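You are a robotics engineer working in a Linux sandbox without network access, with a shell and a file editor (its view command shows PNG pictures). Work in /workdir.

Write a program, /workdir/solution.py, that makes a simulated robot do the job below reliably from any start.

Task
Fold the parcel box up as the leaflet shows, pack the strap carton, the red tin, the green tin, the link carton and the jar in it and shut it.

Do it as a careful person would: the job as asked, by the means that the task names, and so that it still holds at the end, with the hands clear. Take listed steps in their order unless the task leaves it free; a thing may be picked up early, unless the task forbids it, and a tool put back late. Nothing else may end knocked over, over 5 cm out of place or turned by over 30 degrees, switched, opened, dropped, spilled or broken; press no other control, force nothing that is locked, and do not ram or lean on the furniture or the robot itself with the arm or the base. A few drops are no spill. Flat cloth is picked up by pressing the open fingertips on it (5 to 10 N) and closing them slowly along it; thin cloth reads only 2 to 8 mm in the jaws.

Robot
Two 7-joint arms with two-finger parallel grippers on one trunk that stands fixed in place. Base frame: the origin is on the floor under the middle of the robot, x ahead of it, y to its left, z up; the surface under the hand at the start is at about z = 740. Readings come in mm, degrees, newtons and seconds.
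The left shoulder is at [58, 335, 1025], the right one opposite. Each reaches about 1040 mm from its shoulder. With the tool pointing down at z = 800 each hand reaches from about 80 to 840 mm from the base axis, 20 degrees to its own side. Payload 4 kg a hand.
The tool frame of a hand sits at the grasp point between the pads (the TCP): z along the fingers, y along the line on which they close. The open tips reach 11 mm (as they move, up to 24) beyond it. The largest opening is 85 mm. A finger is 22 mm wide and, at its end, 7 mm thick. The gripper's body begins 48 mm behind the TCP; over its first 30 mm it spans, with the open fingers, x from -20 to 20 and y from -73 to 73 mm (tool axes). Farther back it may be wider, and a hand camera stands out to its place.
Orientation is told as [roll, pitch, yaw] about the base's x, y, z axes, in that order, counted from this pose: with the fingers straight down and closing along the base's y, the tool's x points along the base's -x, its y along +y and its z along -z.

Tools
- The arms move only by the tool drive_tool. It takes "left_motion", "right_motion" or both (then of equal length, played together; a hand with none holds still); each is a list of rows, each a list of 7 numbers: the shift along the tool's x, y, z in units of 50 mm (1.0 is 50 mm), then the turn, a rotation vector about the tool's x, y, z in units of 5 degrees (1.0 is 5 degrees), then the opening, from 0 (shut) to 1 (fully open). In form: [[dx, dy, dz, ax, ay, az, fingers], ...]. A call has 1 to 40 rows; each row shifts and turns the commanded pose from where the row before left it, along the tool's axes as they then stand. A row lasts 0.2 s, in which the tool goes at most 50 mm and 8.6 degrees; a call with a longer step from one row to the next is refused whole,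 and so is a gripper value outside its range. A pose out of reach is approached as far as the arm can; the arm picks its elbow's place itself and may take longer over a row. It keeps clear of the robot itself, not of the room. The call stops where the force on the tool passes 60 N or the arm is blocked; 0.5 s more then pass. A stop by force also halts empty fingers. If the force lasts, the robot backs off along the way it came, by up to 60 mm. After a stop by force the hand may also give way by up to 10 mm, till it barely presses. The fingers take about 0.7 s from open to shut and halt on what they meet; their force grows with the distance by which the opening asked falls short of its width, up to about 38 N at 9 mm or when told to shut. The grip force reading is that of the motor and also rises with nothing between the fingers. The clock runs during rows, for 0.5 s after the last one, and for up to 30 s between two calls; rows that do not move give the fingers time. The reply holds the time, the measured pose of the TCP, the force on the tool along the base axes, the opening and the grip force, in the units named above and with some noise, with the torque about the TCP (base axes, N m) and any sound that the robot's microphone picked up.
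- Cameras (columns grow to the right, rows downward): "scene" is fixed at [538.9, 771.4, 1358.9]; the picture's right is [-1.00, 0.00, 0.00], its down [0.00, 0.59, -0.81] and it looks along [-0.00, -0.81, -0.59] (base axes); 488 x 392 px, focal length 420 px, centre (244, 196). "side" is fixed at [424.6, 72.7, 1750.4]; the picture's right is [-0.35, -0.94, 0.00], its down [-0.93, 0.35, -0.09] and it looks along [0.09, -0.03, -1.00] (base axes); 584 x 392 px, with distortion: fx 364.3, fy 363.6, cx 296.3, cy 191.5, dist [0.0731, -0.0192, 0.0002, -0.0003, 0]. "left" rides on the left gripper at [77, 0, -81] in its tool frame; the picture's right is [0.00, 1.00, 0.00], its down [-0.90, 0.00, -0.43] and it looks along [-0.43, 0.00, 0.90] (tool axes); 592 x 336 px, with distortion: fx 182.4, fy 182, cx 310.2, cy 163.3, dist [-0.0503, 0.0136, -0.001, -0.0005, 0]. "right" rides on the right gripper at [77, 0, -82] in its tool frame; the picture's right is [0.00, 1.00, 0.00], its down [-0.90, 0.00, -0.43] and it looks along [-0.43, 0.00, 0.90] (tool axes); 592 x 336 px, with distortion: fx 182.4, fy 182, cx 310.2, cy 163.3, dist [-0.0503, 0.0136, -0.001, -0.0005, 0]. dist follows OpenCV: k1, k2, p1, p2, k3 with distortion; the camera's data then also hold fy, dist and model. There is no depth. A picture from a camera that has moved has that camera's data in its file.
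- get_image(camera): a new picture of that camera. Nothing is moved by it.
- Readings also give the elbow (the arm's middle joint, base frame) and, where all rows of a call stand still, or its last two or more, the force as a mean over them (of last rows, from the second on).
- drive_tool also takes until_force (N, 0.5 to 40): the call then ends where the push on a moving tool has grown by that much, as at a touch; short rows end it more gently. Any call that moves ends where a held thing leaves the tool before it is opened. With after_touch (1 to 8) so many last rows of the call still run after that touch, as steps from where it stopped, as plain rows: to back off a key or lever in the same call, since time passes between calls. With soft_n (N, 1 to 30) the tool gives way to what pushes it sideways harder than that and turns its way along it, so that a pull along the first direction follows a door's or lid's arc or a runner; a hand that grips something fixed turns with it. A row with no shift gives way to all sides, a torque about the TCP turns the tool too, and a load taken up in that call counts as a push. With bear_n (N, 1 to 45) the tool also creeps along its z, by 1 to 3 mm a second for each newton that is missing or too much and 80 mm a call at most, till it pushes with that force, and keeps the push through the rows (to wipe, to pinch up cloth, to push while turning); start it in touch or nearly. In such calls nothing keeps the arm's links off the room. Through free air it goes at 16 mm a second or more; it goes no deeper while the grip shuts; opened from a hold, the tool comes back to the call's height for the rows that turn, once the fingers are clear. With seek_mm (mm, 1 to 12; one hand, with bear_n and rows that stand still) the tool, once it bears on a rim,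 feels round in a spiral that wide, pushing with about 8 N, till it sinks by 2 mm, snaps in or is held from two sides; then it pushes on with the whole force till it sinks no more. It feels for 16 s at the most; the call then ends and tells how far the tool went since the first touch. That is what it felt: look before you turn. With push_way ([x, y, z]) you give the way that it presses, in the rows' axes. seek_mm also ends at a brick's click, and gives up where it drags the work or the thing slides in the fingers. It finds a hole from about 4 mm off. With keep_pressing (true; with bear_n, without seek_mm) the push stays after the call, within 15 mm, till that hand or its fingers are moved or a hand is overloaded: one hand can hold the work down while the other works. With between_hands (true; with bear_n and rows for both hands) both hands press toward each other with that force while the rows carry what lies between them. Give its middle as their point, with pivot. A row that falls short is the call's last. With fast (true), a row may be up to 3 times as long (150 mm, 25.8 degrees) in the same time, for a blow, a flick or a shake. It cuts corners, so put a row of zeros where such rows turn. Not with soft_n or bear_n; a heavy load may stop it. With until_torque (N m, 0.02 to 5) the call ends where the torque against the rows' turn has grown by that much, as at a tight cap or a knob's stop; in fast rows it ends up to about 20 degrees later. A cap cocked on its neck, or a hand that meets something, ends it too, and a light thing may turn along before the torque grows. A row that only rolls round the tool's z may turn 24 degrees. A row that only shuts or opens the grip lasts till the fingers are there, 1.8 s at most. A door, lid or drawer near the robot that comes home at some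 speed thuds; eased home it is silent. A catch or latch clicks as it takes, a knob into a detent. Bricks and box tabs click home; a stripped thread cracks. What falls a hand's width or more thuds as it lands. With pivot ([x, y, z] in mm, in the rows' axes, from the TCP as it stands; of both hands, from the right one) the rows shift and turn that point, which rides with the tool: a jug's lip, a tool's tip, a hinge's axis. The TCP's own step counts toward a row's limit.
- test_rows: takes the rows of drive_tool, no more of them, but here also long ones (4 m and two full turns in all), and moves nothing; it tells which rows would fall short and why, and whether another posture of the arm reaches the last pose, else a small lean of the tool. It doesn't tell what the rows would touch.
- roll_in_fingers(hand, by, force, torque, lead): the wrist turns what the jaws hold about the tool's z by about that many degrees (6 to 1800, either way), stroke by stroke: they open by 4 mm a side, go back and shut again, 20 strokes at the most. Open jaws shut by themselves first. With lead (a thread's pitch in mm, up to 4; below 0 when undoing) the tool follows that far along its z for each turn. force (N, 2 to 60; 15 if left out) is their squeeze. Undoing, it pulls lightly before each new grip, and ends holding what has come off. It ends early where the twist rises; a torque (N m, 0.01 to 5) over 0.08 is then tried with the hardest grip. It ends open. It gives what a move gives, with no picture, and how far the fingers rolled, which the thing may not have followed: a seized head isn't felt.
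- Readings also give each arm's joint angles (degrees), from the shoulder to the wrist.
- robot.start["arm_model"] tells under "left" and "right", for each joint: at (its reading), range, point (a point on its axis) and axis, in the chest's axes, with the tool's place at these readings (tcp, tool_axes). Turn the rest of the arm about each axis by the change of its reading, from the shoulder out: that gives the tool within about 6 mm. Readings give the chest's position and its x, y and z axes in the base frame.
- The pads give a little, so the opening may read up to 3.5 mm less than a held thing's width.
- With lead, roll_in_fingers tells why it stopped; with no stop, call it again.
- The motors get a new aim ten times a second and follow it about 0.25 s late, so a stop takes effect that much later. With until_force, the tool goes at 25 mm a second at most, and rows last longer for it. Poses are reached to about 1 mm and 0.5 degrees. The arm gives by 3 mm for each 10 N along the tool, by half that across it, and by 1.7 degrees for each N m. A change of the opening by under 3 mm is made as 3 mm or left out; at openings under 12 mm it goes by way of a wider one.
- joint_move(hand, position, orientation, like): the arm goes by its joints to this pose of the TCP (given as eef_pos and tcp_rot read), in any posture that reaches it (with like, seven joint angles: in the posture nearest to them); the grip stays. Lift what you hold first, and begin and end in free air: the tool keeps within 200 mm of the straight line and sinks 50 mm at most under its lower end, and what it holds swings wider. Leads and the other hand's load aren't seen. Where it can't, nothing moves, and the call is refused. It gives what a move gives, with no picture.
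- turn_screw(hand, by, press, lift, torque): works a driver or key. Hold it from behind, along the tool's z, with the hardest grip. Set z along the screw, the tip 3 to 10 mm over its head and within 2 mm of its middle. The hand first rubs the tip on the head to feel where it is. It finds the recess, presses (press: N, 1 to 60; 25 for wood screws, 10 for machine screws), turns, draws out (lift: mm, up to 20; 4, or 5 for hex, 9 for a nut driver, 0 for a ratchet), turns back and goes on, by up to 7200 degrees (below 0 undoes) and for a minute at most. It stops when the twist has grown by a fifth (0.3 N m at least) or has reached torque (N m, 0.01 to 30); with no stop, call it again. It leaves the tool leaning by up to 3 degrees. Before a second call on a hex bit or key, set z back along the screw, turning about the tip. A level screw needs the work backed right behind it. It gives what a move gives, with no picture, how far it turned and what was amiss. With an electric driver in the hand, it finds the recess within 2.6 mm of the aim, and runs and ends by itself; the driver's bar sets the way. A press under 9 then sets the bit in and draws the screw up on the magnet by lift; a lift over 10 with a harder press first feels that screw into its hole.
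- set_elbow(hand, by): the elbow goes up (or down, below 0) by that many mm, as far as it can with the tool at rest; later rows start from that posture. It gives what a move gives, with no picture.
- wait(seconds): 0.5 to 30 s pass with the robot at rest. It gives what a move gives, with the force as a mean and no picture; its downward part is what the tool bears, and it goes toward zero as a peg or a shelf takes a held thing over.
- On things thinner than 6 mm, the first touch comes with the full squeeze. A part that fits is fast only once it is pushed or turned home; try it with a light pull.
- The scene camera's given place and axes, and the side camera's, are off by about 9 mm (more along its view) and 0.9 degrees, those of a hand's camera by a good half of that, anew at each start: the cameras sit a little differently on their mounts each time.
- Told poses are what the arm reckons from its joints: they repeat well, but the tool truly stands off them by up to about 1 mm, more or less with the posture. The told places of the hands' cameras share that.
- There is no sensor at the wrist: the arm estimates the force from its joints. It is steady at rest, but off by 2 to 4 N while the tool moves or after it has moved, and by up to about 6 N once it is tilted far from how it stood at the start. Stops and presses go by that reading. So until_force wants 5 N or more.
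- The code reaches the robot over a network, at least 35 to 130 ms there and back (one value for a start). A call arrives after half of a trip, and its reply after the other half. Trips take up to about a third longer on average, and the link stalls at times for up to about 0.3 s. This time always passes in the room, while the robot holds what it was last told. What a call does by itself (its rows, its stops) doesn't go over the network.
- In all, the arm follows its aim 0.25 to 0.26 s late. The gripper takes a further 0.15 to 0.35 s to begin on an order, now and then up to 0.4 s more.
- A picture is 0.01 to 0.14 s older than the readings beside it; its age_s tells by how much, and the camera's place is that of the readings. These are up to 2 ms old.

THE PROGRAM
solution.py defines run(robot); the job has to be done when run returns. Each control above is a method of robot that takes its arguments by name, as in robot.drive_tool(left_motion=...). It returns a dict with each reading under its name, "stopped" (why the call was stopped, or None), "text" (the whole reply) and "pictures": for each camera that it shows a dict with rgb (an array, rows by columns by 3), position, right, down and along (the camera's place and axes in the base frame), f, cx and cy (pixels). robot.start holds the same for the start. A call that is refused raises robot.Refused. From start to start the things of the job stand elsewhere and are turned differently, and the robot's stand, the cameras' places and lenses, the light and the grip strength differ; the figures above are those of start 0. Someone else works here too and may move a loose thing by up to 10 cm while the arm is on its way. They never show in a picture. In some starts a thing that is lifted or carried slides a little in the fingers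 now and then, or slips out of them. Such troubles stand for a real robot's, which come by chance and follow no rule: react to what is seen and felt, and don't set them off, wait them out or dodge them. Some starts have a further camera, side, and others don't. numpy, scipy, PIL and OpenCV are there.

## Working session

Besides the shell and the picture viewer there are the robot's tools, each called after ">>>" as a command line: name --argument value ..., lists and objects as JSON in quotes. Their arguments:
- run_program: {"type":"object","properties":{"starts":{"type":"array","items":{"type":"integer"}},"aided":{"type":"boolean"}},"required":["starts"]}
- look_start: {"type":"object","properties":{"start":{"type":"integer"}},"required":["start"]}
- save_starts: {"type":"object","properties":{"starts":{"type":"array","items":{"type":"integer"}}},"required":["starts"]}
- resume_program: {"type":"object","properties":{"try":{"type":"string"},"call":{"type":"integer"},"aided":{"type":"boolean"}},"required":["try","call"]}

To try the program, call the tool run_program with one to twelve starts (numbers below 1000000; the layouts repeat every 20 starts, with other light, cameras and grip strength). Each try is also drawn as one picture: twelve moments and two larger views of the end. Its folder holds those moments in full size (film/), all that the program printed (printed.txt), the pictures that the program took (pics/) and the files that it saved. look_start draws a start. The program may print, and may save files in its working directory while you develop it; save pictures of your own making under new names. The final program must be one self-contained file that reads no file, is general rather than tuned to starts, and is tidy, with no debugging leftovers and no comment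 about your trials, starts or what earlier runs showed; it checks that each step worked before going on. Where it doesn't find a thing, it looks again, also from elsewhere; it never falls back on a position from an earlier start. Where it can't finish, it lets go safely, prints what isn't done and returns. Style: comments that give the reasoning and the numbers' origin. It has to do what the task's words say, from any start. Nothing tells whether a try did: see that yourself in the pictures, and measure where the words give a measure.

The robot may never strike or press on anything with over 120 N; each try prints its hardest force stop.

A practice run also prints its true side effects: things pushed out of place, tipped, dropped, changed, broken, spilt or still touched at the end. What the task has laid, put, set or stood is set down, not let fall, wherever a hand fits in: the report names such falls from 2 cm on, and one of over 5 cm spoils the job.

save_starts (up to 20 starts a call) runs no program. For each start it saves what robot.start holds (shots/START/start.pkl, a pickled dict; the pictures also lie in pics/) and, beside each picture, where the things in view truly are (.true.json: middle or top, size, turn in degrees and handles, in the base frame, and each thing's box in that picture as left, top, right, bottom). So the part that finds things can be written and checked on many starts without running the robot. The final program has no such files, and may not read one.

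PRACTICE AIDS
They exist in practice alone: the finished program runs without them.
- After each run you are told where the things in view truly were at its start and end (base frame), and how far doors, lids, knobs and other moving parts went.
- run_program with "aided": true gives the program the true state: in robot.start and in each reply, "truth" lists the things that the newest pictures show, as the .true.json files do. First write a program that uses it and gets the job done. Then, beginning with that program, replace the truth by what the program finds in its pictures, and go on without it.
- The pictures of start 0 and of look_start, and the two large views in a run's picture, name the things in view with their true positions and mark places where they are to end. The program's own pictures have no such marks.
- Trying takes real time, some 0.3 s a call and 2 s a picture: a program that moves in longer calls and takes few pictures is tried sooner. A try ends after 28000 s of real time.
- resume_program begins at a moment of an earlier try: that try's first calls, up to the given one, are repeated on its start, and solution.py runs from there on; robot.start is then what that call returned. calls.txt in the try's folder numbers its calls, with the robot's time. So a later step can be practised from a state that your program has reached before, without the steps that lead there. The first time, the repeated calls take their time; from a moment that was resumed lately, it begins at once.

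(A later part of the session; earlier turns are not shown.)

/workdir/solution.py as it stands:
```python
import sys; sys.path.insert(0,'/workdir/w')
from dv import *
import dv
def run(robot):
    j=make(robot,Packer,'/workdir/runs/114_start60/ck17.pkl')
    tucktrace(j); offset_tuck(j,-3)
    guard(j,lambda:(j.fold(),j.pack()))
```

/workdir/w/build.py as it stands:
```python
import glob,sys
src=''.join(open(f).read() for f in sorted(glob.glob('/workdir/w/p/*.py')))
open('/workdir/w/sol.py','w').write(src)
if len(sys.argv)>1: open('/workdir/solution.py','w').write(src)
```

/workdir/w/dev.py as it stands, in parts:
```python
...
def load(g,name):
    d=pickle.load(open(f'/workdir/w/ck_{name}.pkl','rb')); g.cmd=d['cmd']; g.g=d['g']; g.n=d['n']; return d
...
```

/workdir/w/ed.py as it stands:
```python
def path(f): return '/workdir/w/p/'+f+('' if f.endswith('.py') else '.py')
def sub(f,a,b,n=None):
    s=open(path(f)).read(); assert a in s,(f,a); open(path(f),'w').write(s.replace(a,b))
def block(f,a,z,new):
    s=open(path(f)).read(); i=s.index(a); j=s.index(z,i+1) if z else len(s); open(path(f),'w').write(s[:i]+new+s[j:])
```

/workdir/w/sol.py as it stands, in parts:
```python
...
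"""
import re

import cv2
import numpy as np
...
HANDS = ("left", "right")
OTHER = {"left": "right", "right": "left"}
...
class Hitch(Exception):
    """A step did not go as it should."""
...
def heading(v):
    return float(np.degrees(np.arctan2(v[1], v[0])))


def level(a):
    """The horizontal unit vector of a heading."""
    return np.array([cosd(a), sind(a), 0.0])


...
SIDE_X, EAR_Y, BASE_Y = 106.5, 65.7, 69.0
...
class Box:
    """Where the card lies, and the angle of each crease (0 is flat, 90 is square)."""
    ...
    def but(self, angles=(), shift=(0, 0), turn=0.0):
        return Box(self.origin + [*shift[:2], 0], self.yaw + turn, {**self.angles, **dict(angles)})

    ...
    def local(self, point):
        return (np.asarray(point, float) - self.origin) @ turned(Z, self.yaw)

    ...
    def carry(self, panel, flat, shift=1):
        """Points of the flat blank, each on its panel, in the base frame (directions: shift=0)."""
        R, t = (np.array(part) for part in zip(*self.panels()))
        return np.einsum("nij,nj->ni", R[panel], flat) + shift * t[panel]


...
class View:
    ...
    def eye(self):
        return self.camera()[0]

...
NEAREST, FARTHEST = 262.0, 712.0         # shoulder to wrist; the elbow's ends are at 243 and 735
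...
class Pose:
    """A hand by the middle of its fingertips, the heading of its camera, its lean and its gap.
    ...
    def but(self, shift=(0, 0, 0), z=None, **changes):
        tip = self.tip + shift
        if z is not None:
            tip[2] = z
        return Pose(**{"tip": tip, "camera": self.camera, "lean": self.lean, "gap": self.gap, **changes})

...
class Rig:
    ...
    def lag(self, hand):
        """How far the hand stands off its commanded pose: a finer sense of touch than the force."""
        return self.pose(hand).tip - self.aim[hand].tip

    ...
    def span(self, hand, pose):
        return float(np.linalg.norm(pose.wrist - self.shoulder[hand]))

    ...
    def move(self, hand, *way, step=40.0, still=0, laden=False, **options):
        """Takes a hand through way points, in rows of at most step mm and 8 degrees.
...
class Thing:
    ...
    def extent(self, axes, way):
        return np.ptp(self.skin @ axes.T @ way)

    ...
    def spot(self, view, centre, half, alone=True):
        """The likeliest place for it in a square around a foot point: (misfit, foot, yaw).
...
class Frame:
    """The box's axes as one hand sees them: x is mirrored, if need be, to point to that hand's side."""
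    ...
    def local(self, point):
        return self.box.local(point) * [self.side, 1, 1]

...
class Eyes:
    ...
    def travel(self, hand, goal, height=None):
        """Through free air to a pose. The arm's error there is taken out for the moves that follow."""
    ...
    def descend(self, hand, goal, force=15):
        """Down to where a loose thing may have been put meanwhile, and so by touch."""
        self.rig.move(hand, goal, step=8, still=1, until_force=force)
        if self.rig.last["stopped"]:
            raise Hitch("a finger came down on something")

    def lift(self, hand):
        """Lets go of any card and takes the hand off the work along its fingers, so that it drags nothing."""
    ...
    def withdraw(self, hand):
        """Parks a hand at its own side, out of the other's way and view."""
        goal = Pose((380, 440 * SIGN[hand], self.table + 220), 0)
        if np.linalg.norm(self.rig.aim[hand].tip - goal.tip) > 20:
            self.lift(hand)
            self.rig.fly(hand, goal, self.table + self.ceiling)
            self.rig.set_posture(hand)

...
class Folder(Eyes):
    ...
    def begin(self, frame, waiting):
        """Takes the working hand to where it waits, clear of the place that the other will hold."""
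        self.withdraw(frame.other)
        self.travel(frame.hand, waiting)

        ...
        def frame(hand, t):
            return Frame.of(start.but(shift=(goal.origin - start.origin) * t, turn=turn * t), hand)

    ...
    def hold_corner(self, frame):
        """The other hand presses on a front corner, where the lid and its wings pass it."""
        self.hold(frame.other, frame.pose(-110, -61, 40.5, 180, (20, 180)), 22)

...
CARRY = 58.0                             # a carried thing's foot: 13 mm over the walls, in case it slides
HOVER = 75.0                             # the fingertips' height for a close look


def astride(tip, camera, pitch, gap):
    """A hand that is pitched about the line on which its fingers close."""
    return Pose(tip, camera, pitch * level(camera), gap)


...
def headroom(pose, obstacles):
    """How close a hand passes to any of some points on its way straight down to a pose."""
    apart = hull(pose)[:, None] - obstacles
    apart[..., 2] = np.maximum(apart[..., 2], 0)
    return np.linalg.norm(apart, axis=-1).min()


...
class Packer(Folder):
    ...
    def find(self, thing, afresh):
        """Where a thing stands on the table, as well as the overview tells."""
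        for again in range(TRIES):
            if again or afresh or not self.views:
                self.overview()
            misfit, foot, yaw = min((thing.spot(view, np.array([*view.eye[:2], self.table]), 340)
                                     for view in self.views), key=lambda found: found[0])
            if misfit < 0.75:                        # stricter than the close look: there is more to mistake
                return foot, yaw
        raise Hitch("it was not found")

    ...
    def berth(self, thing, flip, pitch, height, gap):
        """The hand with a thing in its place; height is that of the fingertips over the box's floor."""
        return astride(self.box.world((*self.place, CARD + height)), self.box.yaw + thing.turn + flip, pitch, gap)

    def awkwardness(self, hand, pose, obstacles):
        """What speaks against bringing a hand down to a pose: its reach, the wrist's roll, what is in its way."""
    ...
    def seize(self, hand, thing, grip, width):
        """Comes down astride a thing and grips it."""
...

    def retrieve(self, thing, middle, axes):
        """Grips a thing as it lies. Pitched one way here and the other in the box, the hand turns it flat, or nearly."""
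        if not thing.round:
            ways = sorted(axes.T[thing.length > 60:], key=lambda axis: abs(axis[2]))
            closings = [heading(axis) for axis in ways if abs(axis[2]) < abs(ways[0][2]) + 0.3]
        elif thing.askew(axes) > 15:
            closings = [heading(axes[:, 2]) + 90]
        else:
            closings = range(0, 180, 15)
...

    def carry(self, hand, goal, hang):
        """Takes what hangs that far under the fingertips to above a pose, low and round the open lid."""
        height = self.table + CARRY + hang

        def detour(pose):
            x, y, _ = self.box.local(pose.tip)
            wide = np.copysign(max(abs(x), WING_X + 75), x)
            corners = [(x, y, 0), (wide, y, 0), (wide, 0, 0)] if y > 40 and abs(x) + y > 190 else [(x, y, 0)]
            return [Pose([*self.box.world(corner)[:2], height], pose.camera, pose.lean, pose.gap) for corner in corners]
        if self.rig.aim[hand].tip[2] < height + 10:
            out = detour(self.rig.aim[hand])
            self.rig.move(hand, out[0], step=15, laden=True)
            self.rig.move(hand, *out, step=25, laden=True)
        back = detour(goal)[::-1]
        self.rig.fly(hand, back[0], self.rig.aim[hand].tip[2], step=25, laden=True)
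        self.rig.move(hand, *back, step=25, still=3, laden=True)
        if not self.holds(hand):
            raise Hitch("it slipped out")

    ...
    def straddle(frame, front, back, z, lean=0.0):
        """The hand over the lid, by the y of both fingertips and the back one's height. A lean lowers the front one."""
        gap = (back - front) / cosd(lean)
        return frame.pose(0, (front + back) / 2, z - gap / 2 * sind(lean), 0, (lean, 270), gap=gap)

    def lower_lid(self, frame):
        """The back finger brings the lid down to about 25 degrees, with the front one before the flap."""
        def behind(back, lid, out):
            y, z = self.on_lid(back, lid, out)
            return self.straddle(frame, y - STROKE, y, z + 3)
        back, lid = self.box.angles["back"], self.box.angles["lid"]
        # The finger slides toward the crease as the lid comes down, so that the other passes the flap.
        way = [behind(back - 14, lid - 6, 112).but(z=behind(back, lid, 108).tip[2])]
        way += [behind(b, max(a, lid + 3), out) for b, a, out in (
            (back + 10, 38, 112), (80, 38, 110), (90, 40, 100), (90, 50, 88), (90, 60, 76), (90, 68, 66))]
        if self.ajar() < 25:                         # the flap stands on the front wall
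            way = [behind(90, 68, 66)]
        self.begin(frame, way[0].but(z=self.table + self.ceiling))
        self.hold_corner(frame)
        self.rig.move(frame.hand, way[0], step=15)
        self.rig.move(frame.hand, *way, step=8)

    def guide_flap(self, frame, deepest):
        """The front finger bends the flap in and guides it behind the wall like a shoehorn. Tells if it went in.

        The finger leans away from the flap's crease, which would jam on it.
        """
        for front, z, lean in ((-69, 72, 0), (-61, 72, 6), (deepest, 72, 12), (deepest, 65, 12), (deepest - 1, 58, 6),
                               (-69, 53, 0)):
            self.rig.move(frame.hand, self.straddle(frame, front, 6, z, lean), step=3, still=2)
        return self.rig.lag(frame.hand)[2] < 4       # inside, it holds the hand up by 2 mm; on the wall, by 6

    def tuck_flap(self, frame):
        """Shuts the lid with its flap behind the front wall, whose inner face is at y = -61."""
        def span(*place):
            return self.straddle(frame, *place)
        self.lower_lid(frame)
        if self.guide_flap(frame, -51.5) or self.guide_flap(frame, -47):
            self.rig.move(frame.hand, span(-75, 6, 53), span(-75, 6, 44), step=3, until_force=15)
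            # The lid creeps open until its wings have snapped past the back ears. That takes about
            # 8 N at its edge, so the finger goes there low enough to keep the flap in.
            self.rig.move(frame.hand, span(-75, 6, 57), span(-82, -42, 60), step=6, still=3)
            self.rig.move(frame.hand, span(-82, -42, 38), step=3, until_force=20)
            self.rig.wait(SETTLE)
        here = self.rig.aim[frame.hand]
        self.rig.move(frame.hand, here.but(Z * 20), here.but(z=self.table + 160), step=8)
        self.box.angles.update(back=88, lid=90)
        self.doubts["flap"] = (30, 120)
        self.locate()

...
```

>>> resume_program --try "114_start60" --call 444 --aided true

```text
start 60: the program ran to its end; ended at 1272 s after 141 calls; force stops 0; side effects: none; picture: runs/121_start60/film.png
truly, at the start (base frame, mm): parcel box middle [448.0, 89.0, 741.0], turned -125.0 degrees; strap carton middle [559.0, 292.0, 749.0], turned -64.0 degrees; parcel box inside top [450.0, 88.0, 743.0], turned -125.0 degrees; red tin middle [723.0, 311.0, 752.0], turned -42.0 degrees; green tin middle [434.0, -157.0, 752.0], turned 77.0 degrees; link carton middle [637.0, -208.0, 749.0], turned -95.0 degrees; jar middle [734.0, -154.0, 754.0], turned 5.0 degrees; parcel box left front ear middle [444.0, 247.0, 741.0], turned to -0.0 degrees (shut 90.0, open 0.0); parcel box left side middle [521.0, 194.0, 741.0], turned to 0.0 degrees (shut 90.0, open 0.0); parcel box right lid wing middle [529.0, -110.0, 741.0], turned to 0.0 degrees (shut 90.0, open 0.0); parcel box front wall middle [373.0, 140.0, 741.0], turned to -0.0 degrees (shut 90.0, open 0.0); parcel box wall top middle [353.0, 154.0, 741.0], turned to -0.0 degrees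 (shut 90.0, open 0.0); parcel box inner wall middle [333.0, 168.0, 741.0], turned to -0.0 degrees (shut 90.0, open 0.0); parcel box right back ear middle [450.0, -68.0, 741.0], turned to 0.0 degrees (shut 90.0, open 0.0); parcel box left back ear middle [595.0, 143.0, 741.0], turned to 0.0 degrees (shut 90.0, open 0.0); dish middle [530.0, 475.0, 747.0], turned -90.0 degrees
truly, at the end (base frame, mm): parcel box middle [420.0, 16.0, 741.0], turned -89.0 degrees; strap carton middle [395.0, 55.0, 752.0], turned -89.0 degrees; parcel box inside top [421.0, 16.0, 743.0], turned -89.0 degrees; red tin middle [446.0, 66.0, 755.0], turned -44.0 degrees; green tin middle [448.0, -33.0, 755.0], turned 32.0 degrees; link carton middle [394.0, -38.0, 752.0], turned -179.0 degrees; jar middle [452.0, 17.0, 757.0], turned 111.0 degrees; buckle strap middle [383.0, 513.0, 759.0], turned -90.0 degrees; tail strap middle [427.0, 511.0, 759.0], turned -90.0 degrees; strap rest middle [405.0, 510.0, 748.0], turned -90.0 degrees; dish middle [530.0, 475.0, 747.0], turned -90.0 degrees; sanding block middle [410.0, 640.0, 751.0], turned -10.0 degrees; deep steel case middle [522.0, 700.0, 768.0], turned -90.0 degrees; parcel box left side middle [418.0, 122.0, 763.0], turned to 89.7 degrees (shut 90.0, open 0.0); parcel box left lid wing middle [423.0, 118.0, 766.0], turned to 90.5 degrees (shut 90.0, open 0.0); parcel box left front ear middle [353.0, 94.0, 763.0], turned to 89.5 degrees (shut 90.0, open 0.0)
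truly, parts that move: parcel box left front ear turns from 90 (shut) to 0 (open) degrees: -0 at the start, -30.8 to 141.6 on the way, 89.5 at the end; parcel box left side turns from 90 (shut) to 0 (open) degrees: 0 at the start, 0 to 147.3 on the way, 89.7 at the end; parcel box right lid wing turns from 90 (shut) to 0 (open) degrees: 0 at the start, 0 to 159.8 on the way, 90.6 at the end; parcel box front wall turns from 90 (shut) to 0 (open) degrees: -0 at the start, -0.1 to 90.9 on the way, 89.3 at the end; parcel box wall top turns from 90 (shut) to 0 (open) degrees: -0 at the start, -0 to 98.7 on the way, 88.5 at the end; parcel box inner wall turns from 90 (shut) to 0 (open) degrees: -0 at the start, -0 to 108.4 on the way, 90.6 at the end; parcel box right back ear turns from 90 (shut) to 0 (open) degrees: 0 at the start, -32.8 to 142.3 on the way, 89.3 at the end; parcel box left back ear turns from 90 (shut) to 0 (open) degrees: 0 at the start, -30.7 to 140.3 on the way, 89.3 at the end
```

```bash
cd /workdir/w && ./lt | tail -n +8
```

```text
  [ -0.  -40.1 105.2] n478 l[  0.5 -39.3 104.1] F[-0.7 -0.8 -0.3] g85.1 | [-0.6 -5.2  1. ] -0.2 t0  lid=57 flap=70
  [  0.  -38.7  86.8] n480 l[  0.2 -38.6  86.3] F[0.4 0.  0.4] g85.1 | [-0.6 -5.2  1. ] -0.2 t0  lid=60 flap=70
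  [ -0.  -34.3  73.6] n482 l[ -0.1 -33.4  73.2] F[ 0.8 -1.4  2.7] g85.5 | [-0.6 -5.2  1. ] -0.2 t0  lid=64 flap=70
   TXT 483 stopped in row 4 (left hand): the held thing left the tool; the commanded pose is now the measured one
  [  0.  -31.5  72. ] n486 l[  0.1 -31.5  71.9] F[0.5 0.2 0.1] g75.2 | [-0.6 -5.2  1. ] -0.2 t0  lid=66 flap=81
  [  0.  -31.5  72. ] n487 l[  0.1 -31.5  71.9] F[0.5 0.2 0.1] g75.2 | [-0.6 -5.2  1. ] -0.2 t0  lid=66 flap=81
  [  0.  -27.5  68.5] n489 l[  0.5 -28.3  68.3] F[-0.2 -1.4  0. ] g68.8 | [-0.6 -5.2  1. ] -0.2 t0  lid=72 flap=91
  [ -0.  -22.7  65.9] n491 l[ -0.1 -23.7  66.1] F[ 0.  -3.3  0.8] g59.3 | [-0.6 -5.2  1. ] -0.2 t0  lid=74 flap=109
  [ -0.  -22.7  58.9] n493 l[ -0.1 -22.9  60.8] F[ 1.  -3.4  4.5] g60.0 | [-0.6 -5.2  1. ] -0.2 t0  lid=77 flap=112
  [  0.  -23.3  54.9] n495 l[ -0.2 -22.   59.3] F[ 0.6 -3.9  8.2] g61.6 | [-0.6 -4.2  1. ] -0.2 t0  back=85 lid=79 flap=114
  [  0.  -31.5  53. ] n497 l[  0.  -25.4  58.4] F[1.4 3.7 9.6] g76.8 | [-0.6 -4.2  1. ] -0.2 t0  back=88 lid=77 flap=92
  [  0.  -31.5  72. ] n499 l[  0.3 -31.4  71.8] F[-0.1 -0.4  0.5] g74.9 | [-0.6 -4.2  1. ] -0.2 t0  lid=72 flap=73
  [  0.  -27.5  68.5] n501 l[  0.  -28.   68.6] F[-0.  -2.2  0.2] g66.9 | [-0.6 -4.2  1. ] -0.2 t0  lid=75 flap=89
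  [  0.  -20.5  66.4] n503 l[ -0.3 -21.7  66. ] F[-0.  -3.7  0.5] g54.3 | [-0.6 -4.2  1. ] -0.2 t0  lid=75 flap=117
  [  0.  -20.5  59.4] n505 l[ -0.3 -21.1  61.5] F[ 2.  -4.3  4.7] g55.5 | [-0.6 -4.2  1. ] -0.2 t0  lid=77 flap=119
  [  0.  -21.   55.2] n507 l[ -0.3 -20.5  61.5] F[ 3.7 -7.3 13.2] g59.7 | [-0.6 -4.2  1. ] -0.2 t0  back=85 lid=77 flap=117
  [  0.  -31.5  53. ] n509 l[ -0.2 -25.9  58.9] F[ 0.5  2.6 11.2] g76.8 | [-0.6 -4.2  1. ] -0.2 t0  lid=76 flap=92
  pic25 n520 share 1.00 box [418.8  14.6] 271.0 err [-0.4  0.2] -0.0 FE-=84(90) flap=65(70) back=48 lid=48(45)
 RETRY 1
  [ -0.   90.6 144.2] n527 | [-0.4  0.2  1. ] -0.0 t0  lid=45 flap=70
  [ -0.   14.  147.5] n529 | [-0.4  0.2  1. ] -0.0 t0  lid=49 flap=70
  [ -0.  -36.7 131.3] n531 l[  0.4 -38.2 130.7] F[ 0.8 -0.1 -0.2] g85.1 | [-0.4  0.2  2. ] -0.0 t0  lid=58 flap=70
  [  0.  -50.  112.1] n533 l[ -0.4 -51.3 110.9] F[-0.3 -0.3  0.3] g85.1 | [-0.4  0.2  1. ] -0.0 t0  lid=63 flap=70
  [  0.  -40.7 104.5] n535 l[  0.4 -41.2 103.6] F[ 0.7 -0.5  0.7] g85.1 | [-0.4  0.2  1. ] -0.0 t0  lid=63 flap=70
  [  0.  -38.7  86.8] n537 l[  0.4 -39.3  86. ] F[-0.3 -0.5  0.9] g85.1 | [-0.4  0.2  1. ] -0.0 t0  lid=68 flap=70
  [ -0.  -34.3  73.6] n539 l[  0.  -34.6  72.5] F[-0.9 -1.3  1.5] g85.1 | [-0.4  0.2  1. ] -0.0 t0  lid=73 flap=70
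  [  0.  -31.5  72. ] n541 l[ -0.2 -31.6  71.2] F[ 0.7 -0.   0.6] g75.2 | [-0.4  0.2  1. ] -0.0 t0  lid=73 flap=70
  [ -0.  -27.5  68.5] n543 l[  0.2 -28.5  67.5] F[ 0.1 -1.3  0.2] g67.6 | [-0.4  0.2  1. ] -0.0 t0  lid=75 flap=78
  [  0.  -22.7  65.9] n545 l[ -0.2 -23.7  65.2] F[ 0.3 -2.8  0.5] g58.9 | [-0.4  1.2  1. ] -0.0 t0  lid=76 flap=99
  [  0.  -22.7  58.9] n547 l[  0.1 -24.   59.1] F[ 1.7 -3.6  2.3] g59.7 | [-0.4  1.2  1. ] -0.0 t0  lid=79 flap=99
  [ -0.  -23.2  54.9] n549 l[ -0.2 -24.7  55.3] F[ 0.2 -4.   3.4] g59.7 | [-0.4  1.2  1. ] -0.0 t0  lid=84 flap=96
  [  0.  -31.5  53. ] n551 l[ -0.5 -31.5  53.1] F[1.2 0.9 2.3] g75.2 | [-0.4  1.2  1. ] -0.0 t0  lid=87 flap=91
  [ -0.  -34.5  53. ] n553 l[ -0.2 -34.7  52.1] F[-0.1  0.3  0.9] g81.7 | [-0.4  1.2  1. ] -0.0 t0  lid=88 flap=90
  [ -0.  -34.5  44. ] n555 l[ -0.4 -32.2  47.3] F[2.3 2.1 8.5] g82.8 | [-0.4  1.2  1. ] -0.0 t0  lid=90 flap=89
  [ -0.  -34.5  57. ] n557 l[  0.2 -35.4  55.9] F[ 0.5  0.  -1.5] g81.3 | [-0.4  1.2  2. ] -0.0 t0  lid=90 flap=89
  [  0. -62.  60.] n559 l[ -0.1 -62.5  58.6] F[ 0.3 -0.2 -2. ] g40.3 | [-1.4  1.2  2. ] -0.0 t0  lid=90 flap=89
  [  0. -62.  38.] n561 l[ -0.2 -60.2  40.3] F[2.6 1.3 7.5] g41.0 | [-1.4  1.2  1. ] -0.0 t0  lid=94 flap=86
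  pic46 n572 share 1.00 box [421.7  15.9] 271.3 err [-0.2 -1.7] -0.3 FE-=83(90) BE-=85(89) flap=66 back=86(87) lid=93(95)
  pic49 n584 share 1.00 box [421.6  15.6] 271.3 err [-0.5 -1.6] -0.3 FE-=82(90) BE-=84(89) flap=66 back=86(87) lid=93(95)
END 1272.4
```

```bash
cd /workdir/w && python3 - <<'F'
import pickle,sys,numpy as np
sys.path.insert(0,'.')
from sol import *
np.set_printoptions(precision=1,suppress=True)
J=pickle.load(open('/workdir/runs/120_start66/J.pkl','rb'))
b=Box((544.9,14.2,740),92.6)
for n,k,d in J:
    if n<=480: print(n,k,b.local(np.array(d['left'][2])),d['left'][3],b.local(np.array(d['right'][2])))
F
ls /workdir/runs/120_start66/film; head -30 /workdir/runs/120_start66/calls.txt | tail -22
```

```text
464 drive_tool [-68.5  14.3 325. ] [0.0, -0.2, 180.0] [-446.4  185.1  243.5]
466 drive_tool [ 71.5   9.7 324.7] [0.0, -0.2, 179.9] [-446.5  185.2  243.6]
468 drive_tool [250.9 -17.  324.5] [0.0, -0.2, 179.9] [-446.5  185.1  243.6]
470 drive_tool [ -0.3 -33.9 226.5] [-0.3, -0.1, -87.5] [-446.6  185.2  243.6]
471 drive_tool [ -0.  -33.9 226.5] [-0.3, -0.1, -87.5] [-119.1  -60.9   70.8]
472 drive_tool [ -0.  -33.9 226.5] [-0.3, -0.1, -87.5] [-117.6  -60.8   73. ]
473 drive_tool [ -0.  -33.7 226.6] [-0.3, -0.1, -87.5] [-117.8  -60.9   65.1]
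474 drive_tool [ -0.  -33.5 226.8] [-0.3, -0.1, -87.5] [-117.5  -61.9   64.9]
475 drive_tool [ -0.6 -32.8 143.2] [-3.3, -0.4, -88.2] [-118.9  -62.9   64.6]
476 drive_tool [ -0.7 -33.9 157. ] [-2.1, -0.6, -88.1] [-118.8  -62.9   64.6]
477 drive_tool [ -0.7 -33.9 157.2] [-2.1, -0.6, -88.1] [-123.2  -62.4   77.9]
478 drive_tool [ -0.7 -34.  157.3] [-2.1, -0.6, -88.1] [-445.5  184.3  243.4]
479 drive_tool [-69.5  11.2 322.9] [0.2, 1.3, -179.7] [-445.7  184.4  243.3]
00_1096s.png
01_1218s.png
02_1281s.png
03_1284s.png
04_1287s.png
05_1291s.png
06_1292s.png
07_1295s.png
08_1298s.png
09_1301s.png
10_1305s.png
11_1366s.png
9 25.1 s get_image
10 29.6 s drive_tool
11 29.6 s get_image
12 33.2 s drive_tool
13 33.2 s get_image
14 41.8 s drive_tool
15 41.9 s get_image
16 43.3 s set_elbow
17 46.7 s drive_tool
18 51.2 s drive_tool
19 51.3 s get_image
20 55.6 s drive_tool
21 55.7 s get_image
22 59.3 s drive_tool
23 59.3 s get_image
24 60.9 s set_elbow
25 69.5 s drive_tool
26 69.5 s get_image
27 71.4 s set_elbow
28 74.5 s drive_tool
29 75.3 s drive_tool
30 79.8 s drive_tool
```

View /workdir/runs/120_start66/film.png

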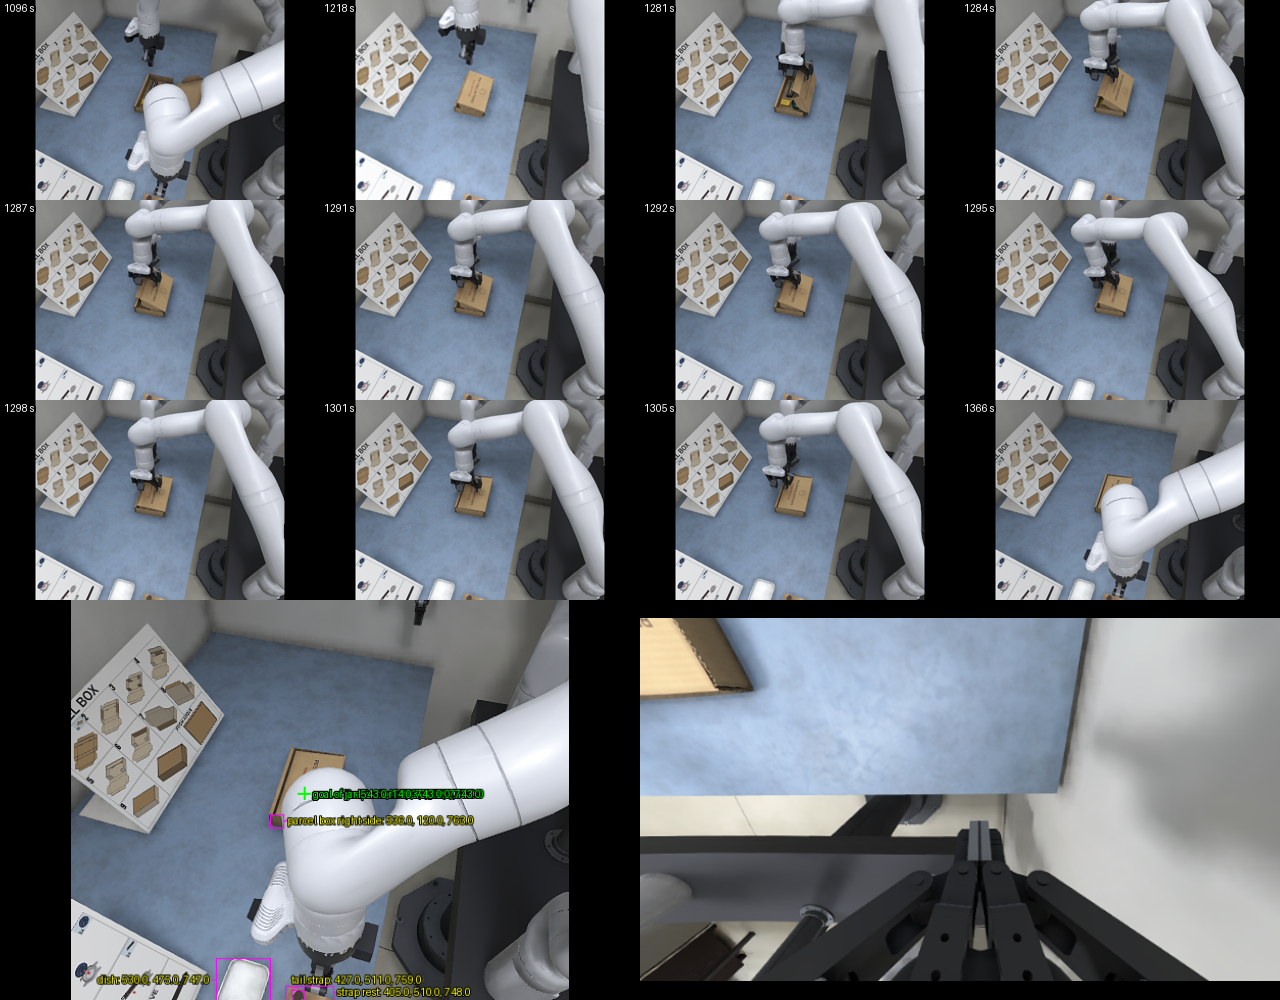

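```bash
cd /workdir/w && python3 - <<'F'
from ed import *
sub('f_pack','''        self.rig.move(frame.hand, way[0], step=15)
''','''        self.descend(frame.hand, way[0])
''')
sub('f_pack','''(deepest, 72, 12), (deepest, 65, 12), (deepest - 1, 58, 6),
''','''(deepest, 72, 12), (deepest, 62, 12), (deepest - 4, 57, 8),
''')
sub('f_pack','''if self.guide_flap(frame, -51.5) or self.guide_flap(frame, -47):''','''if any(self.guide_flap(frame, deepest) for deepest in (-51.5, -48, -55)):''')
F
./mk 114_start60 17 "tucktrace(j); offset_tuck(j,-3)"
```

```text
STEP 17 call 444 t=1052 shutting the lid []
```

>>> resume_program --try "114_start60" --call 444 --aided true

```text
start 60: the program ran to its end; ended at 1216 s after 90 calls; force stops 0; side effects: none; picture: runs/122_start60/film.png
truly, at the start (base frame, mm): parcel box middle [448.0, 89.0, 741.0], turned -125.0 degrees; strap carton middle [559.0, 292.0, 749.0], turned -64.0 degrees; parcel box inside top [450.0, 88.0, 743.0], turned -125.0 degrees; red tin middle [723.0, 311.0, 752.0], turned -42.0 degrees; green tin middle [434.0, -157.0, 752.0], turned 77.0 degrees; link carton middle [637.0, -208.0, 749.0], turned -95.0 degrees; jar middle [734.0, -154.0, 754.0], turned 5.0 degrees; parcel box left front ear middle [444.0, 247.0, 741.0], turned to -0.0 degrees (shut 90.0, open 0.0); parcel box left side middle [521.0, 194.0, 741.0], turned to 0.0 degrees (shut 90.0, open 0.0); parcel box right lid wing middle [529.0, -110.0, 741.0], turned to 0.0 degrees (shut 90.0, open 0.0); parcel box front wall middle [373.0, 140.0, 741.0], turned to -0.0 degrees (shut 90.0, open 0.0); parcel box wall top middle [353.0, 154.0, 741.0], turned to -0.0 degrees (shut 90.0, open 0.0); parcel box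 inner wall middle [333.0, 168.0, 741.0], turned to -0.0 degrees (shut 90.0, open 0.0); parcel box right back ear middle [450.0, -68.0, 741.0], turned to 0.0 degrees (shut 90.0, open 0.0); parcel box left back ear middle [595.0, 143.0, 741.0], turned to 0.0 degrees (shut 90.0, open 0.0); dish middle [530.0, 475.0, 747.0], turned -90.0 degrees
truly, at the end (base frame, mm): parcel box middle [419.0, 15.0, 741.0], turned -88.0 degrees; strap carton middle [394.0, 55.0, 752.0], turned -88.0 degrees; parcel box inside top [421.0, 15.0, 743.0], turned -88.0 degrees; link carton middle [393.0, -39.0, 752.0], turned -178.0 degrees; buckle strap middle [383.0, 513.0, 759.0], turned -90.0 degrees; tail strap middle [427.0, 511.0, 759.0], turned -90.0 degrees; strap rest middle [405.0, 510.0, 748.0], turned -90.0 degrees; dish middle [530.0, 475.0, 747.0], turned -90.0 degrees; sanding block middle [410.0, 640.0, 751.0], turned -10.0 degrees; deep steel case middle [522.0, 700.0, 768.0], turned -90.0 degrees; parcel box left side middle [416.0, 122.0, 763.0], turned to 89.5 degrees (shut 90.0, open 0.0); parcel box left lid wing middle [421.0, 117.0, 766.0], turned to 92.2 degrees (shut 90.0, open 0.0); parcel box right side middle [422.0, -91.0, 763.0], turned to 89.6 degrees (shut 90.0, open 0.0); parcel box right lid wing middle [426.0, -86.0, 766.0], turned to 90.6 degrees (shut 90.0, open 0.0); watch leaflet middle [704.0, 680.0, 873.0], turned -90.0 degrees
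truly, parts that move: parcel box left front ear turns from 90 (shut) to 0 (open) degrees: -0 at the start, -0 to -0 on the way, -0 at the end; parcel box left side turns from 90 (shut) to 0 (open) degrees: 0 at the start, 0 to 89.5 on the way, 89.5 at the end; parcel box right lid wing turns from 90 (shut) to 0 (open) degrees: 0 at the start, 0 to 94.2 on the way, 90.6 at the end; parcel box front wall turns from 90 (shut) to 0 (open) degrees: -0 at the start, -0 to 89.3 on the way, 89.3 at the end; parcel box wall top turns from 90 (shut) to 0 (open) degrees: -0 at the start, -0 to 88.4 on the way, 88.4 at the end; parcel box inner wall turns from 90 (shut) to 0 (open) degrees: -0 at the start, -0 to 90.7 on the way, 90.7 at the end; parcel box right back ear turns from 90 (shut) to 0 (open) degrees: 0 at the start, 0 to 90.1 on the way, 89.3 at the end; parcel box left back ear turns from 90 (shut) to 0 (open) degrees: 0 at the start, 0 to 89.3 on the way, 89.3 at the end
```

```bash
cd /workdir/w && ./lt | tail -n +9;  ./mk 114_start66 18 "j.skip=16; tucktrace(j); offset_tuck(j,3)"
```

```text
  [ -0.  -38.7  86.8] n481 l[  0.5 -37.7  86.7] F[ 0.1 -0.4  0.8] g85.1 | [-0.4 -5.6  1. ] -0.2 t0  back=87 lid=59 flap=70
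  [ -0.  -34.3  73.6] n483 l[ -0.2 -33.6  73.5] F[-0.1  0.2  1.1] g85.1 | [-1.4 -5.6  1. ] -0.2 t0  back=90 lid=63 flap=70
   TXT 484 stopped in row 4 (left hand): the held thing left the tool; the commanded pose is now the measured one
  [  0.  -31.5  72. ] n487 l[  0.1 -31.5  71.5] F[ 0.6 -0.8 -0.2] g75.2 | [-1.4 -5.6  1. ] -0.2 t0  back=90 lid=66 flap=82
  [  0.  -31.5  72. ] n488 l[  0.1 -31.5  71.5] F[ 0.6 -0.8 -0.2] g75.2 | [-1.4 -5.6  1. ] -0.2 t0  back=90 lid=66 flap=82
  [  0.  -27.5  68.5] n490 l[ -0.  -27.6  68.7] F[ 0.2 -2.1  1.1] g68.8 | [-1.4 -5.6  1. ] -0.2 t0  back=85 lid=72 flap=92
   TXT 491 stopped in row 3 (left hand): the held thing left the tool; the commanded pose is now the measured one
  [  0.  -22.8  65.9] n494 l[  0.2 -24.   66.2] F[ 1.3 -2.9  0.8] g59.3 | [-1.3 -4.6  1. ] -0.2 t0  back=84 lid=74 flap=108
  [  0.  -22.8  65.9] n495 l[  0.2 -24.   66.2] F[ 1.3 -2.9  0.8] g59.3 | [-1.3 -4.6  1. ] -0.2 t0  back=84 lid=74 flap=108
  [  0.  -22.8  55.9] n497 l[ -0.1 -22.7  58.1] F[ 0.2 -4.   4. ] g60.4 | [-1.3 -3.6  1. ] -0.2 t0  back=85 lid=79 flap=113
  [  0.  -24.8  52.7] n499 l[  0.  -24.2  54.3] F[ 0.6 -4.   4.1] g63.5 | [-0.3 -3.6  1. ] -0.2 t0  back=86 lid=83 flap=109
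  [  0.  -31.5  53. ] n501 l[  0.4 -29.8  53.6] F[0.9 0.  2. ] g76.0 | [-0.3 -3.6  1. ] -0.2 t0  back=86 lid=86 flap=91
  [ -0.  -34.5  53. ] n503 l[ -0.2 -33.1  53.7] F[1.1 1.2 2. ] g81.3 | [-0.3 -3.6  1. ] -0.2 t0  back=86 lid=86 flap=90
  [ -0.  -34.5  44. ] n505 l[ -0.1 -31.1  49.1] F[1.5 2.  8.5] g82.8 | [-0.3 -3.6  1. ] -0.2 t0  back=87 lid=89 flap=90
  [ -0.  -34.5  57. ] n507 l[ -0.1 -33.7  56.5] F[ 1.6 -1.   0. ] g80.9 | [-0.3 -3.6  2. ] -0.2 t0  back=87 lid=89 flap=89
  [ -0. -62.  60.] n509 l[  0.  -61.3  60.1] F[-0.  -0.5 -0.8] g39.5 | [-1.3 -4.6  2. ] -0.2 t0  lid=89 flap=89
  [ -0. -62.  38.] n511 l[  0.6 -60.3  39.2] F[0.6 0.5 4. ] g41.0 | [-1.3 -4.6  1. ] -0.2 t0  lid=93 flap=87
  pic25 n522 share 1.00 box [420.8  15.4] 271.8 err [ 0.4 -1.8] 0.2 BE-=85(89) flap=66(86) back=86(87) lid=92(94)
  pic28 n533 share 1.00 box [420.8  15.3] 271.8 err [ 0.2 -1.8] 0.2 BE-=84(89) flap=66(85) back=86(87) lid=93(94)
END 1216.3
STEP 18 call 463 t=1096 shutting the lid []
```

>>> resume_program --try "114_start66" --call 463 --aided true

```text
start 66: the program ran to its end; ended at 1262 s after 84 calls; force stops 0; side effects: none; picture: runs/123_start66/film.png
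truly, at the start (base frame, mm): parcel box middle [563.0, 31.0, 741.0], turned 79.0 degrees; strap carton middle [450.0, 246.0, 749.0], turned -1.0 degrees; parcel box inside top [561.0, 31.0, 743.0], turned 79.0 degrees; red tin middle [409.0, 323.0, 752.0], turned -65.0 degrees; green tin middle [378.0, -143.0, 752.0], turned -48.0 degrees; link carton middle [483.0, -293.0, 749.0], turned -151.0 degrees; jar middle [547.0, -228.0, 754.0], turned 143.0 degrees; parcel box left side middle [538.0, -95.0, 741.0], turned to 0.0 degrees (shut 90.0, open 0.0); parcel box left back ear middle [450.0, -77.0, 741.0], turned to 0.0 degrees (shut 90.0, open 0.0); parcel box left front ear middle [629.0, -113.0, 741.0], turned to -0.0 degrees (shut 90.0, open 0.0); parcel box right lid wing middle [410.0, 181.0, 741.0], turned to 0.0 degrees (shut 90.0, open 0.0); parcel box right back ear middle [499.0, 174.0, 741.0], turned to 0.0 degrees (shut 90.0, open 0.0); parcel box left lid wing middle [364.0, -51.0, 741.0], turned to 0.0 degrees (shut 90.0, open 0.0); parcel box lid middle [390.0, 65.0, 741.0], turned to -0.0 degrees (shut 90.0, open 0.0); parcel box back wall middle [474.0, 48.0, 741.0], turned to -0.0 degrees (shut 90.0, open 0.0); parcel box lid flap middle [310.0, 80.0, 741.0], turned to 0.0 degrees (shut 90.0, open 0.0)
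truly, at the end (base frame, mm): parcel box middle [544.0, 14.0, 741.0], turned 92.0 degrees; strap carton middle [572.0, -25.0, 752.0], turned -87.0 degrees; parcel box inside top [542.0, 14.0, 743.0], turned 92.0 degrees; red tin middle [521.0, -38.0, 755.0], turned -63.0 degrees; green tin middle [520.0, 63.0, 755.0], turned 45.0 degrees; link carton middle [574.0, 69.0, 752.0], turned -178.0 degrees; jar middle [512.0, 14.0, 757.0], turned -141.0 degrees; buckle strap middle [383.0, 513.0, 759.0], turned -90.0 degrees; tail strap middle [427.0, 511.0, 759.0], turned -90.0 degrees; strap rest middle [405.0, 510.0, 748.0], turned -90.0 degrees; dish middle [530.0, 475.0, 747.0], turned -90.0 degrees; sanding block middle [410.0, 640.0, 751.0], turned -10.0 degrees; deep steel case middle [522.0, 700.0, 768.0], turned -90.0 degrees; parcel box right side middle [540.0, 121.0, 763.0], turned to 89.7 degrees (shut 90.0, open 0.0); parcel box right lid wing middle [535.0, 115.0, 765.0], turned to 93.7 degrees (shut 90.0, open 0.0); parcel box right back ear middle [475.0, 94.0, 763.0], turned to 89.3 degrees (shut 90.0, open 0.0)
truly, parts that move: parcel box left side turns from 90 (shut) to 0 (open) degrees: 0 at the start, 0 to 89.7 on the way, 89.7 at the end; parcel box left back ear turns from 90 (shut) to 0 (open) degrees: 0 at the start, 0 to 90.1 on the way, 89.3 at the end; parcel box left front ear turns from 90 (shut) to 0 (open) degrees: -0 at the start, -0 to -0 on the way, -0 at the end; parcel box right lid wing turns from 90 (shut) to 0 (open) degrees: 0 at the start, 0 to 94.9 on the way, 93.7 at the end; parcel box right back ear turns from 90 (shut) to 0 (open) degrees: 0 at the start, 0 to 89.3 on the way, 89.3 at the end; parcel box left lid wing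 turns from 90 (shut) to 0 (open) degrees: 0 at the start, 0 to 92.8 on the way, 92 at the end; parcel box lid turns from 90 (shut) to 0 (open) degrees: -0 at the start, -0 to 95.7 on the way, 95.7 at the end; parcel box back wall turns from 90 (shut) to 0 (open) degrees: -0 at the start, -0 to 90.6 on the way, 87.3 at the end
```

```bash
cd /workdir/w && ./lt | tail -n +9
```

```text
  [ -0.  -38.7  86.8] n499 l[ -1.  -38.1  86.9] F[2.8 0.  2. ] g85.1 | [0.2 5.  1. ] 0.9 t0  back=88 lid=61 flap=60
  [  0.  -34.3  73.6] n501 l[ -1.1 -33.4  74.2] F[ 2.4 -0.6 -0.8] g85.1 | [0.2 5.  1. ] 0.9 t0  back=90 lid=66 flap=60
  [ -0.  -31.5  72. ] n503 l[ -1.2 -30.3  72.1] F[ 2.7 -0.2  1.7] g75.2 | [0.2 5.  2. ] 0.9 t0  back=91 lid=68 flap=67
  [  0.  -27.5  68.5] n505 l[ -1.8 -27.2  68.7] F[0.6 0.2 0.9] g67.6 | [0.2 5.  1. ] 0.9 t0  back=87 lid=73 flap=78
  [  0.  -22.8  65.9] n507 l[ -1.4 -23.   66.5] F[ 1.  -1.   1.7] g59.3 | [-0.8  5.1  1. ] 0.9 t0  back=85 lid=75 flap=94
  [  0.  -22.8  55.9] n509 l[ -1.4 -23.3  59.4] F[ 1.8 -4.2  3.7] g60.8 | [-0.8  5.1  1. ] 0.9 t0  back=85 lid=80 flap=94
  [  0.  -24.7  52.7] n511 l[ -1.2 -24.   53.1] F[1.9 0.2 1.7] g63.3 | [-0.8  5.1  2. ] 0.9 t0  back=86 lid=85 flap=91
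  [ -0.  -31.5  53. ] n513 l[ -1.6 -31.   53.4] F[ 1.1 -0.9 -1.5] g75.2 | [-0.8  5.1  2. ] 0.9 t0  back=86 lid=88 flap=90
  [  0.  -34.5  53. ] n515 l[ -1.4 -34.   53.3] F[ 3.8 -0.1 -1.3] g81.1 | [-0.8  5.1  2. ] 0.9 t0  back=86 lid=88 flap=90
  [  0.  -34.5  44. ] n517 l[ -1.3 -34.6  46. ] F[ 2.1 -1.   3. ] g81.5 | [-0.8  5.1  1. ] 0.9 t0  back=87 lid=93 flap=87
  [  0.  -34.5  57. ] n519 l[ -1.6 -34.3  56.6] F[ 3.5 -0.  -1.1] g81.1 | [-0.8  5.1  2. ] 0.9 t0  back=87 lid=93 flap=87
  [  0. -62.  60.] n521 l[ -1.3 -61.6  60.4] F[3.2 0.6 0.2] g40.1 | [-0.8  5.1  2. ] 0.9 t0  lid=93 flap=87
  [  0. -62.  38.] n523 l[ -1.3 -61.7  41.5] F[1.1 0.5 6.8] g40.9 | [-0.8  5.1  1. ] 0.9 t0  lid=96 flap=84
  pic23 n535 share 1.00 box [545.6  14.2] 92.3 err [-0.1  1.6] -0.3 BE+=82(89) W+=98(94) flap=66(84) back=86 lid=96(96)
  pic26 n546 share 1.00 box [545.6  14.4] 92.3 err [-0.3  1.6] -0.3 BE+=82(89) W+=98(94) flap=67(84) back=86 lid=96(96)
END 1261.8
```

```bash
cd /workdir/w && python3 - <<'F'
from ed import *
sub('a_model','import re\n','import re\nfrom itertools import product\n')
block('f_pack','''        for front, z, lean in ((-69, 72, 0)''','''        return self.rig.lag(frame.hand)[2] < 4''','''        lean = next((tilt for tilt in (12, 8, 4)
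                     if self.rig.span(frame.hand, self.straddle(frame, deepest, 6, 72, tilt)) < FARTHEST + 8), 0)
        for front, z, share in ((-69, 72, 0), (-61, 72, 0.5), (deepest, 72, 1), (deepest, 62, 1),
                                (deepest - 4, 57, 0.67), (-69, 53, 0)):
            self.rig.move(frame.hand, self.straddle(frame, front, 6, z, share * lean), step=3, still=2)
''')
sub('f_pack',"The finger leans away from the flap's crease, which would jam on it.","As far as the arm reaches, the finger leans away from the flap's crease, which would jam on it.")
block('f_pack','''    def retrieve(self, thing, middle, axes):''','''    def carry(self, hand, goal, hang):''','''    def grips(self, thing, middle, axes):
        """The ways to take hold of a thing as it lies: (what speaks against it, hand, pose, width)."""
        if not thing.round:                          # across its most level sides, but a long one not by its ends
            ways = sorted(axes.T[thing.length > 60:], key=lambda axis: abs(axis[2]))
            closings = [heading(axis) for axis in ways if abs(axis[2]) < abs(ways[0][2]) + 0.3]
        elif thing.askew(axes) > 15:                 # a tilted can has one level diameter
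            closings = [heading(axes[:, 2]) + 90]
        else:
            closings = range(0, 180, 15)
        obstacles = self.obstacles()
        for hand, closing, side, pitch in product(HANDS, closings, (-90, 90), PITCHES):
            camera, width, options = closing + side, thing.extent(axes, level(closing)), []
            # The fingertips go 2 mm past its middle, if need be a little to one side or less deep.
            for aside, up in ((0, 0), (-5, 0), (5, 0), (0, 4)):
                grip = astride(middle + aside * level(camera) + Z * (up - 2), camera, pitch, width + 12)
                cost = abs(aside) + 2 * up + 0.2 * abs(pitch) + 3 * max(0, width - thing.width)
                options.append((cost + self.awkwardness(hand, grip, obstacles), hand, grip, width))
            yield cheapest(options)

    def retrieve(self, thing, middle, axes):
        """Grips a thing as it lies. Pitched one way here and the other in the box, the hand turns it nearly flat."""
        obstacles, options = self.obstacles(), []
        for (cost, hand, grip, width), flip, pitch in product(self.grips(thing, middle, axes), (0, 180), PITCHES):
            turn = self.berth(thing, flip, pitch, 0, width).axes @ grip.axes.T
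            height = thing.extent(turn @ axes, Z) / 2 + (turn @ (grip.tip - middle))[2]
            askew = thing.askew(turn @ axes)         # let go under about 50 degrees, each thing lies down flat
            options.append((cost + askew + 10 * max(0, askew - 40) + 0.2 * abs(pitch),
                            hand, grip, (flip, pitch, height, width)))
        _, hand, grip, put = cheapest(
            (cost + self.awkwardness(hand, self.berth(thing, *put[:3], put[3] + 10), obstacles), hand, grip, put)
            for cost, hand, grip, put in sorted(options, key=lambda option: option[0])[:200])
        if headroom(grip, obstacles) < 3:
            self.draw_out(thing, middle, axes)
            raise Hitch("there was no room for the fingers")
        self.withdraw(OTHER[hand])
        self.lift(hand)
        self.travel(hand, grip.but(Z * (thing.extent(axes, Z) / 2 + 25)))
        self.seize(hand, thing, grip, put[3])
        return hand, put, max(grip.tip[2] - self.table, put[2])

    def draw_out(self, thing, middle, axes):
        """Presses on a thing that lies hard by the walls and draws it off them, while the box is held."""
        x, y, _ = self.box.local(middle)
        frame, solid = Frame(self.box, 1 if x > 0 else -1), thing.solid(middle, axes)
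        outside = abs(x) > SIDE_X or abs(y) > BASE_Y
        way = level(heading(self.box.origin - middle) + 180 * outside)
        top = Pose(solid[solid[:, 2] > solid[:, 2].max() - 3].mean(0), frame.way(0))
        self.handled[thing] = middle
        self.begin(frame, top.but(z=self.table + self.ceiling))
        self.hold_corner(frame)
        self.descend(frame.hand, top.but(Z * 8))
        self.rig.move(frame.hand, top.but(-Z * 10), step=3, until_force=6)
        here = self.rig.aim[frame.hand]
        self.rig.move(frame.hand, here.but(22 * way), step=3)
        self.rig.move(frame.hand, here.but(22 * way + Z * 40), step=10)

''')
sub('f_pack','''def astride(''','''def cheapest(options):
    return min(options, key=lambda option: option[0])


def astride(''')
sub('f_pack','''HOVER = 75.0                             # the fingertips' height for a close look
''','''HOVER = 75.0                             # the fingertips' height for a close look
PITCHES = (0, -15, 15, -30, 30)          # of a hand that takes a tilted thing, or lays it down
''')
sub('f_pack','''            misfit, foot, yaw = min((thing.spot(view, np.array([*view.eye[:2], self.table]), 340)
                                     for view in self.views), key=lambda found: found[0])
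''','''            misfit, foot, yaw = cheapest(thing.spot(view, np.array([*view.eye[:2], self.table]), 340)
                                         for view in self.views)
''')
F
python3 build.py; awk 'length>120{print FILENAME": "FNR": "length}' p/*.py; grep -n "DROP\|^STEP\|trace\|seize" /workdir/runs/113*/log.txt | cut -c1-150; cat /workdir/runs/113*/calls.txt | wc -l
```

```text
p/b_vision.py: 225: 125
p/c_things.py: 25: 121
p/d_job.py: 96: 122
1:STEP 12 call 335 t=830 packing the strap carton []
5:  seize left [-215.3  177.6    5. ] cam 345 lean [ 0. -0.] w 28 room 36
7:  DROP strap carton side -7
11:  trace pic16+6 spot [-112.8  -22.3] true [-78.  -25.5  38. ] tilt 32 q [0.77, 0.2] err [ 0.2 -0.4 -2.2] tilt 32
13:  seize right [-77.6 -25.3  33.8] cam 73 lean [ 9.  28.6] w 39 room 2
19:STEP 13 call 415 t=1014 packing the red tin []
23:  seize left [-242.   -89.9   10. ] cam 330 lean [ 0. -0.] w 51 room 75
25:  DROP red tin on 13
31:  trace pic34+6 spot [-15.7 -17.5] true [-30.9 -10.8  34. ] tilt 0 q [0.49, 0.16] err [-1.6  0.3  0.3] tilt 5
32:  seize left [-31.3 -12.4  32.3] cam -30 lean [ 0. -0.] w 51 room 10
38:STEP 14 call 481 t=1158 packing the green tin []
42:  seize right [239.6 -33.4  10. ] cam 0 lean [0. 0.] w 51 room 64
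44:  DROP green tin side 12
49:  trace pic52+6 spot [ 88.5 -28.1] true [ 88.3 -24.5  28. ] tilt 88 q [0.72, 0.13] err [-0.1 -0.7  0.3] tilt 87
50:  seize right [ 89.  -24.6  26.3] cam 90 lean [ 0. 30.] w 51 room 1
52: HITCH a finger came down on something ['File "/workdir/w/sol.py", line 1659, in stow', 'File "/workdir/w/sol.py", line 1597, in retrieve', 'File "
56:  trace pic67+6 spot [ 89.1 -27.9] true [ 88.5 -23.8  28. ] tilt 88 q [0.72, 0.14] err [-0.3 -0.3  1. ] tilt 88
57:  seize right [ 88.8 -24.1  27. ] cam 90 lean [ 0.3 30. ] w 51 room 1
59: HITCH a finger came down on something ['File "/workdir/w/sol.py", line 1659, in stow', 'File "/workdir/w/sol.py", line 1597, in retrieve', 'File "
63:  trace pic82+6 spot [ 88.5 -26. ] true [ 88.2 -23.7  28. ] tilt 88 q [0.72, 0.13] err [-0.5 -0.6  0.2] tilt 87
64:  seize right [ 93.8 -24.3  26.2] cam 90 lean [  0.3 -30. ] w 51 room 1
66: HITCH a finger came down on something ['File "/workdir/w/sol.py", line 1659, in stow', 'File "/workdir/w/sol.py", line 1597, in retrieve', 'File "
71:  trace pic97+6 spot [ 89.3 -27.8] true [ 87.7 -23.2  28. ] tilt 88 q [0.72, 0.14] err [-0.9 -0.7  1.1] tilt 88
72:  seize right [ 93.4 -24.3  27.1] cam 89 lean [ 0.3 30. ] w 51 room 1
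74: HITCH a finger came down on something ['File "/workdir/w/sol.py", line 1659, in stow', 'File "/workdir/w/sol.py", line 1597, in retrieve', 'File "
78:  trace pic112+6 spot [ 89.6 -26.1] true [ 88. -23.  28.] tilt 88 q [0.72, 0.14] err [-1.1 -0.8  0.5] tilt 87
79:  seize right [ 88.8 -24.2  26.5] cam 90 lean [-0.2 30. ] w 51 room 1
81: HITCH a finger came down on something ['File "/workdir/w/sol.py", line 1659, in stow', 'File "/workdir/w/sol.py", line 1597, in retrieve', 'File "
691
```

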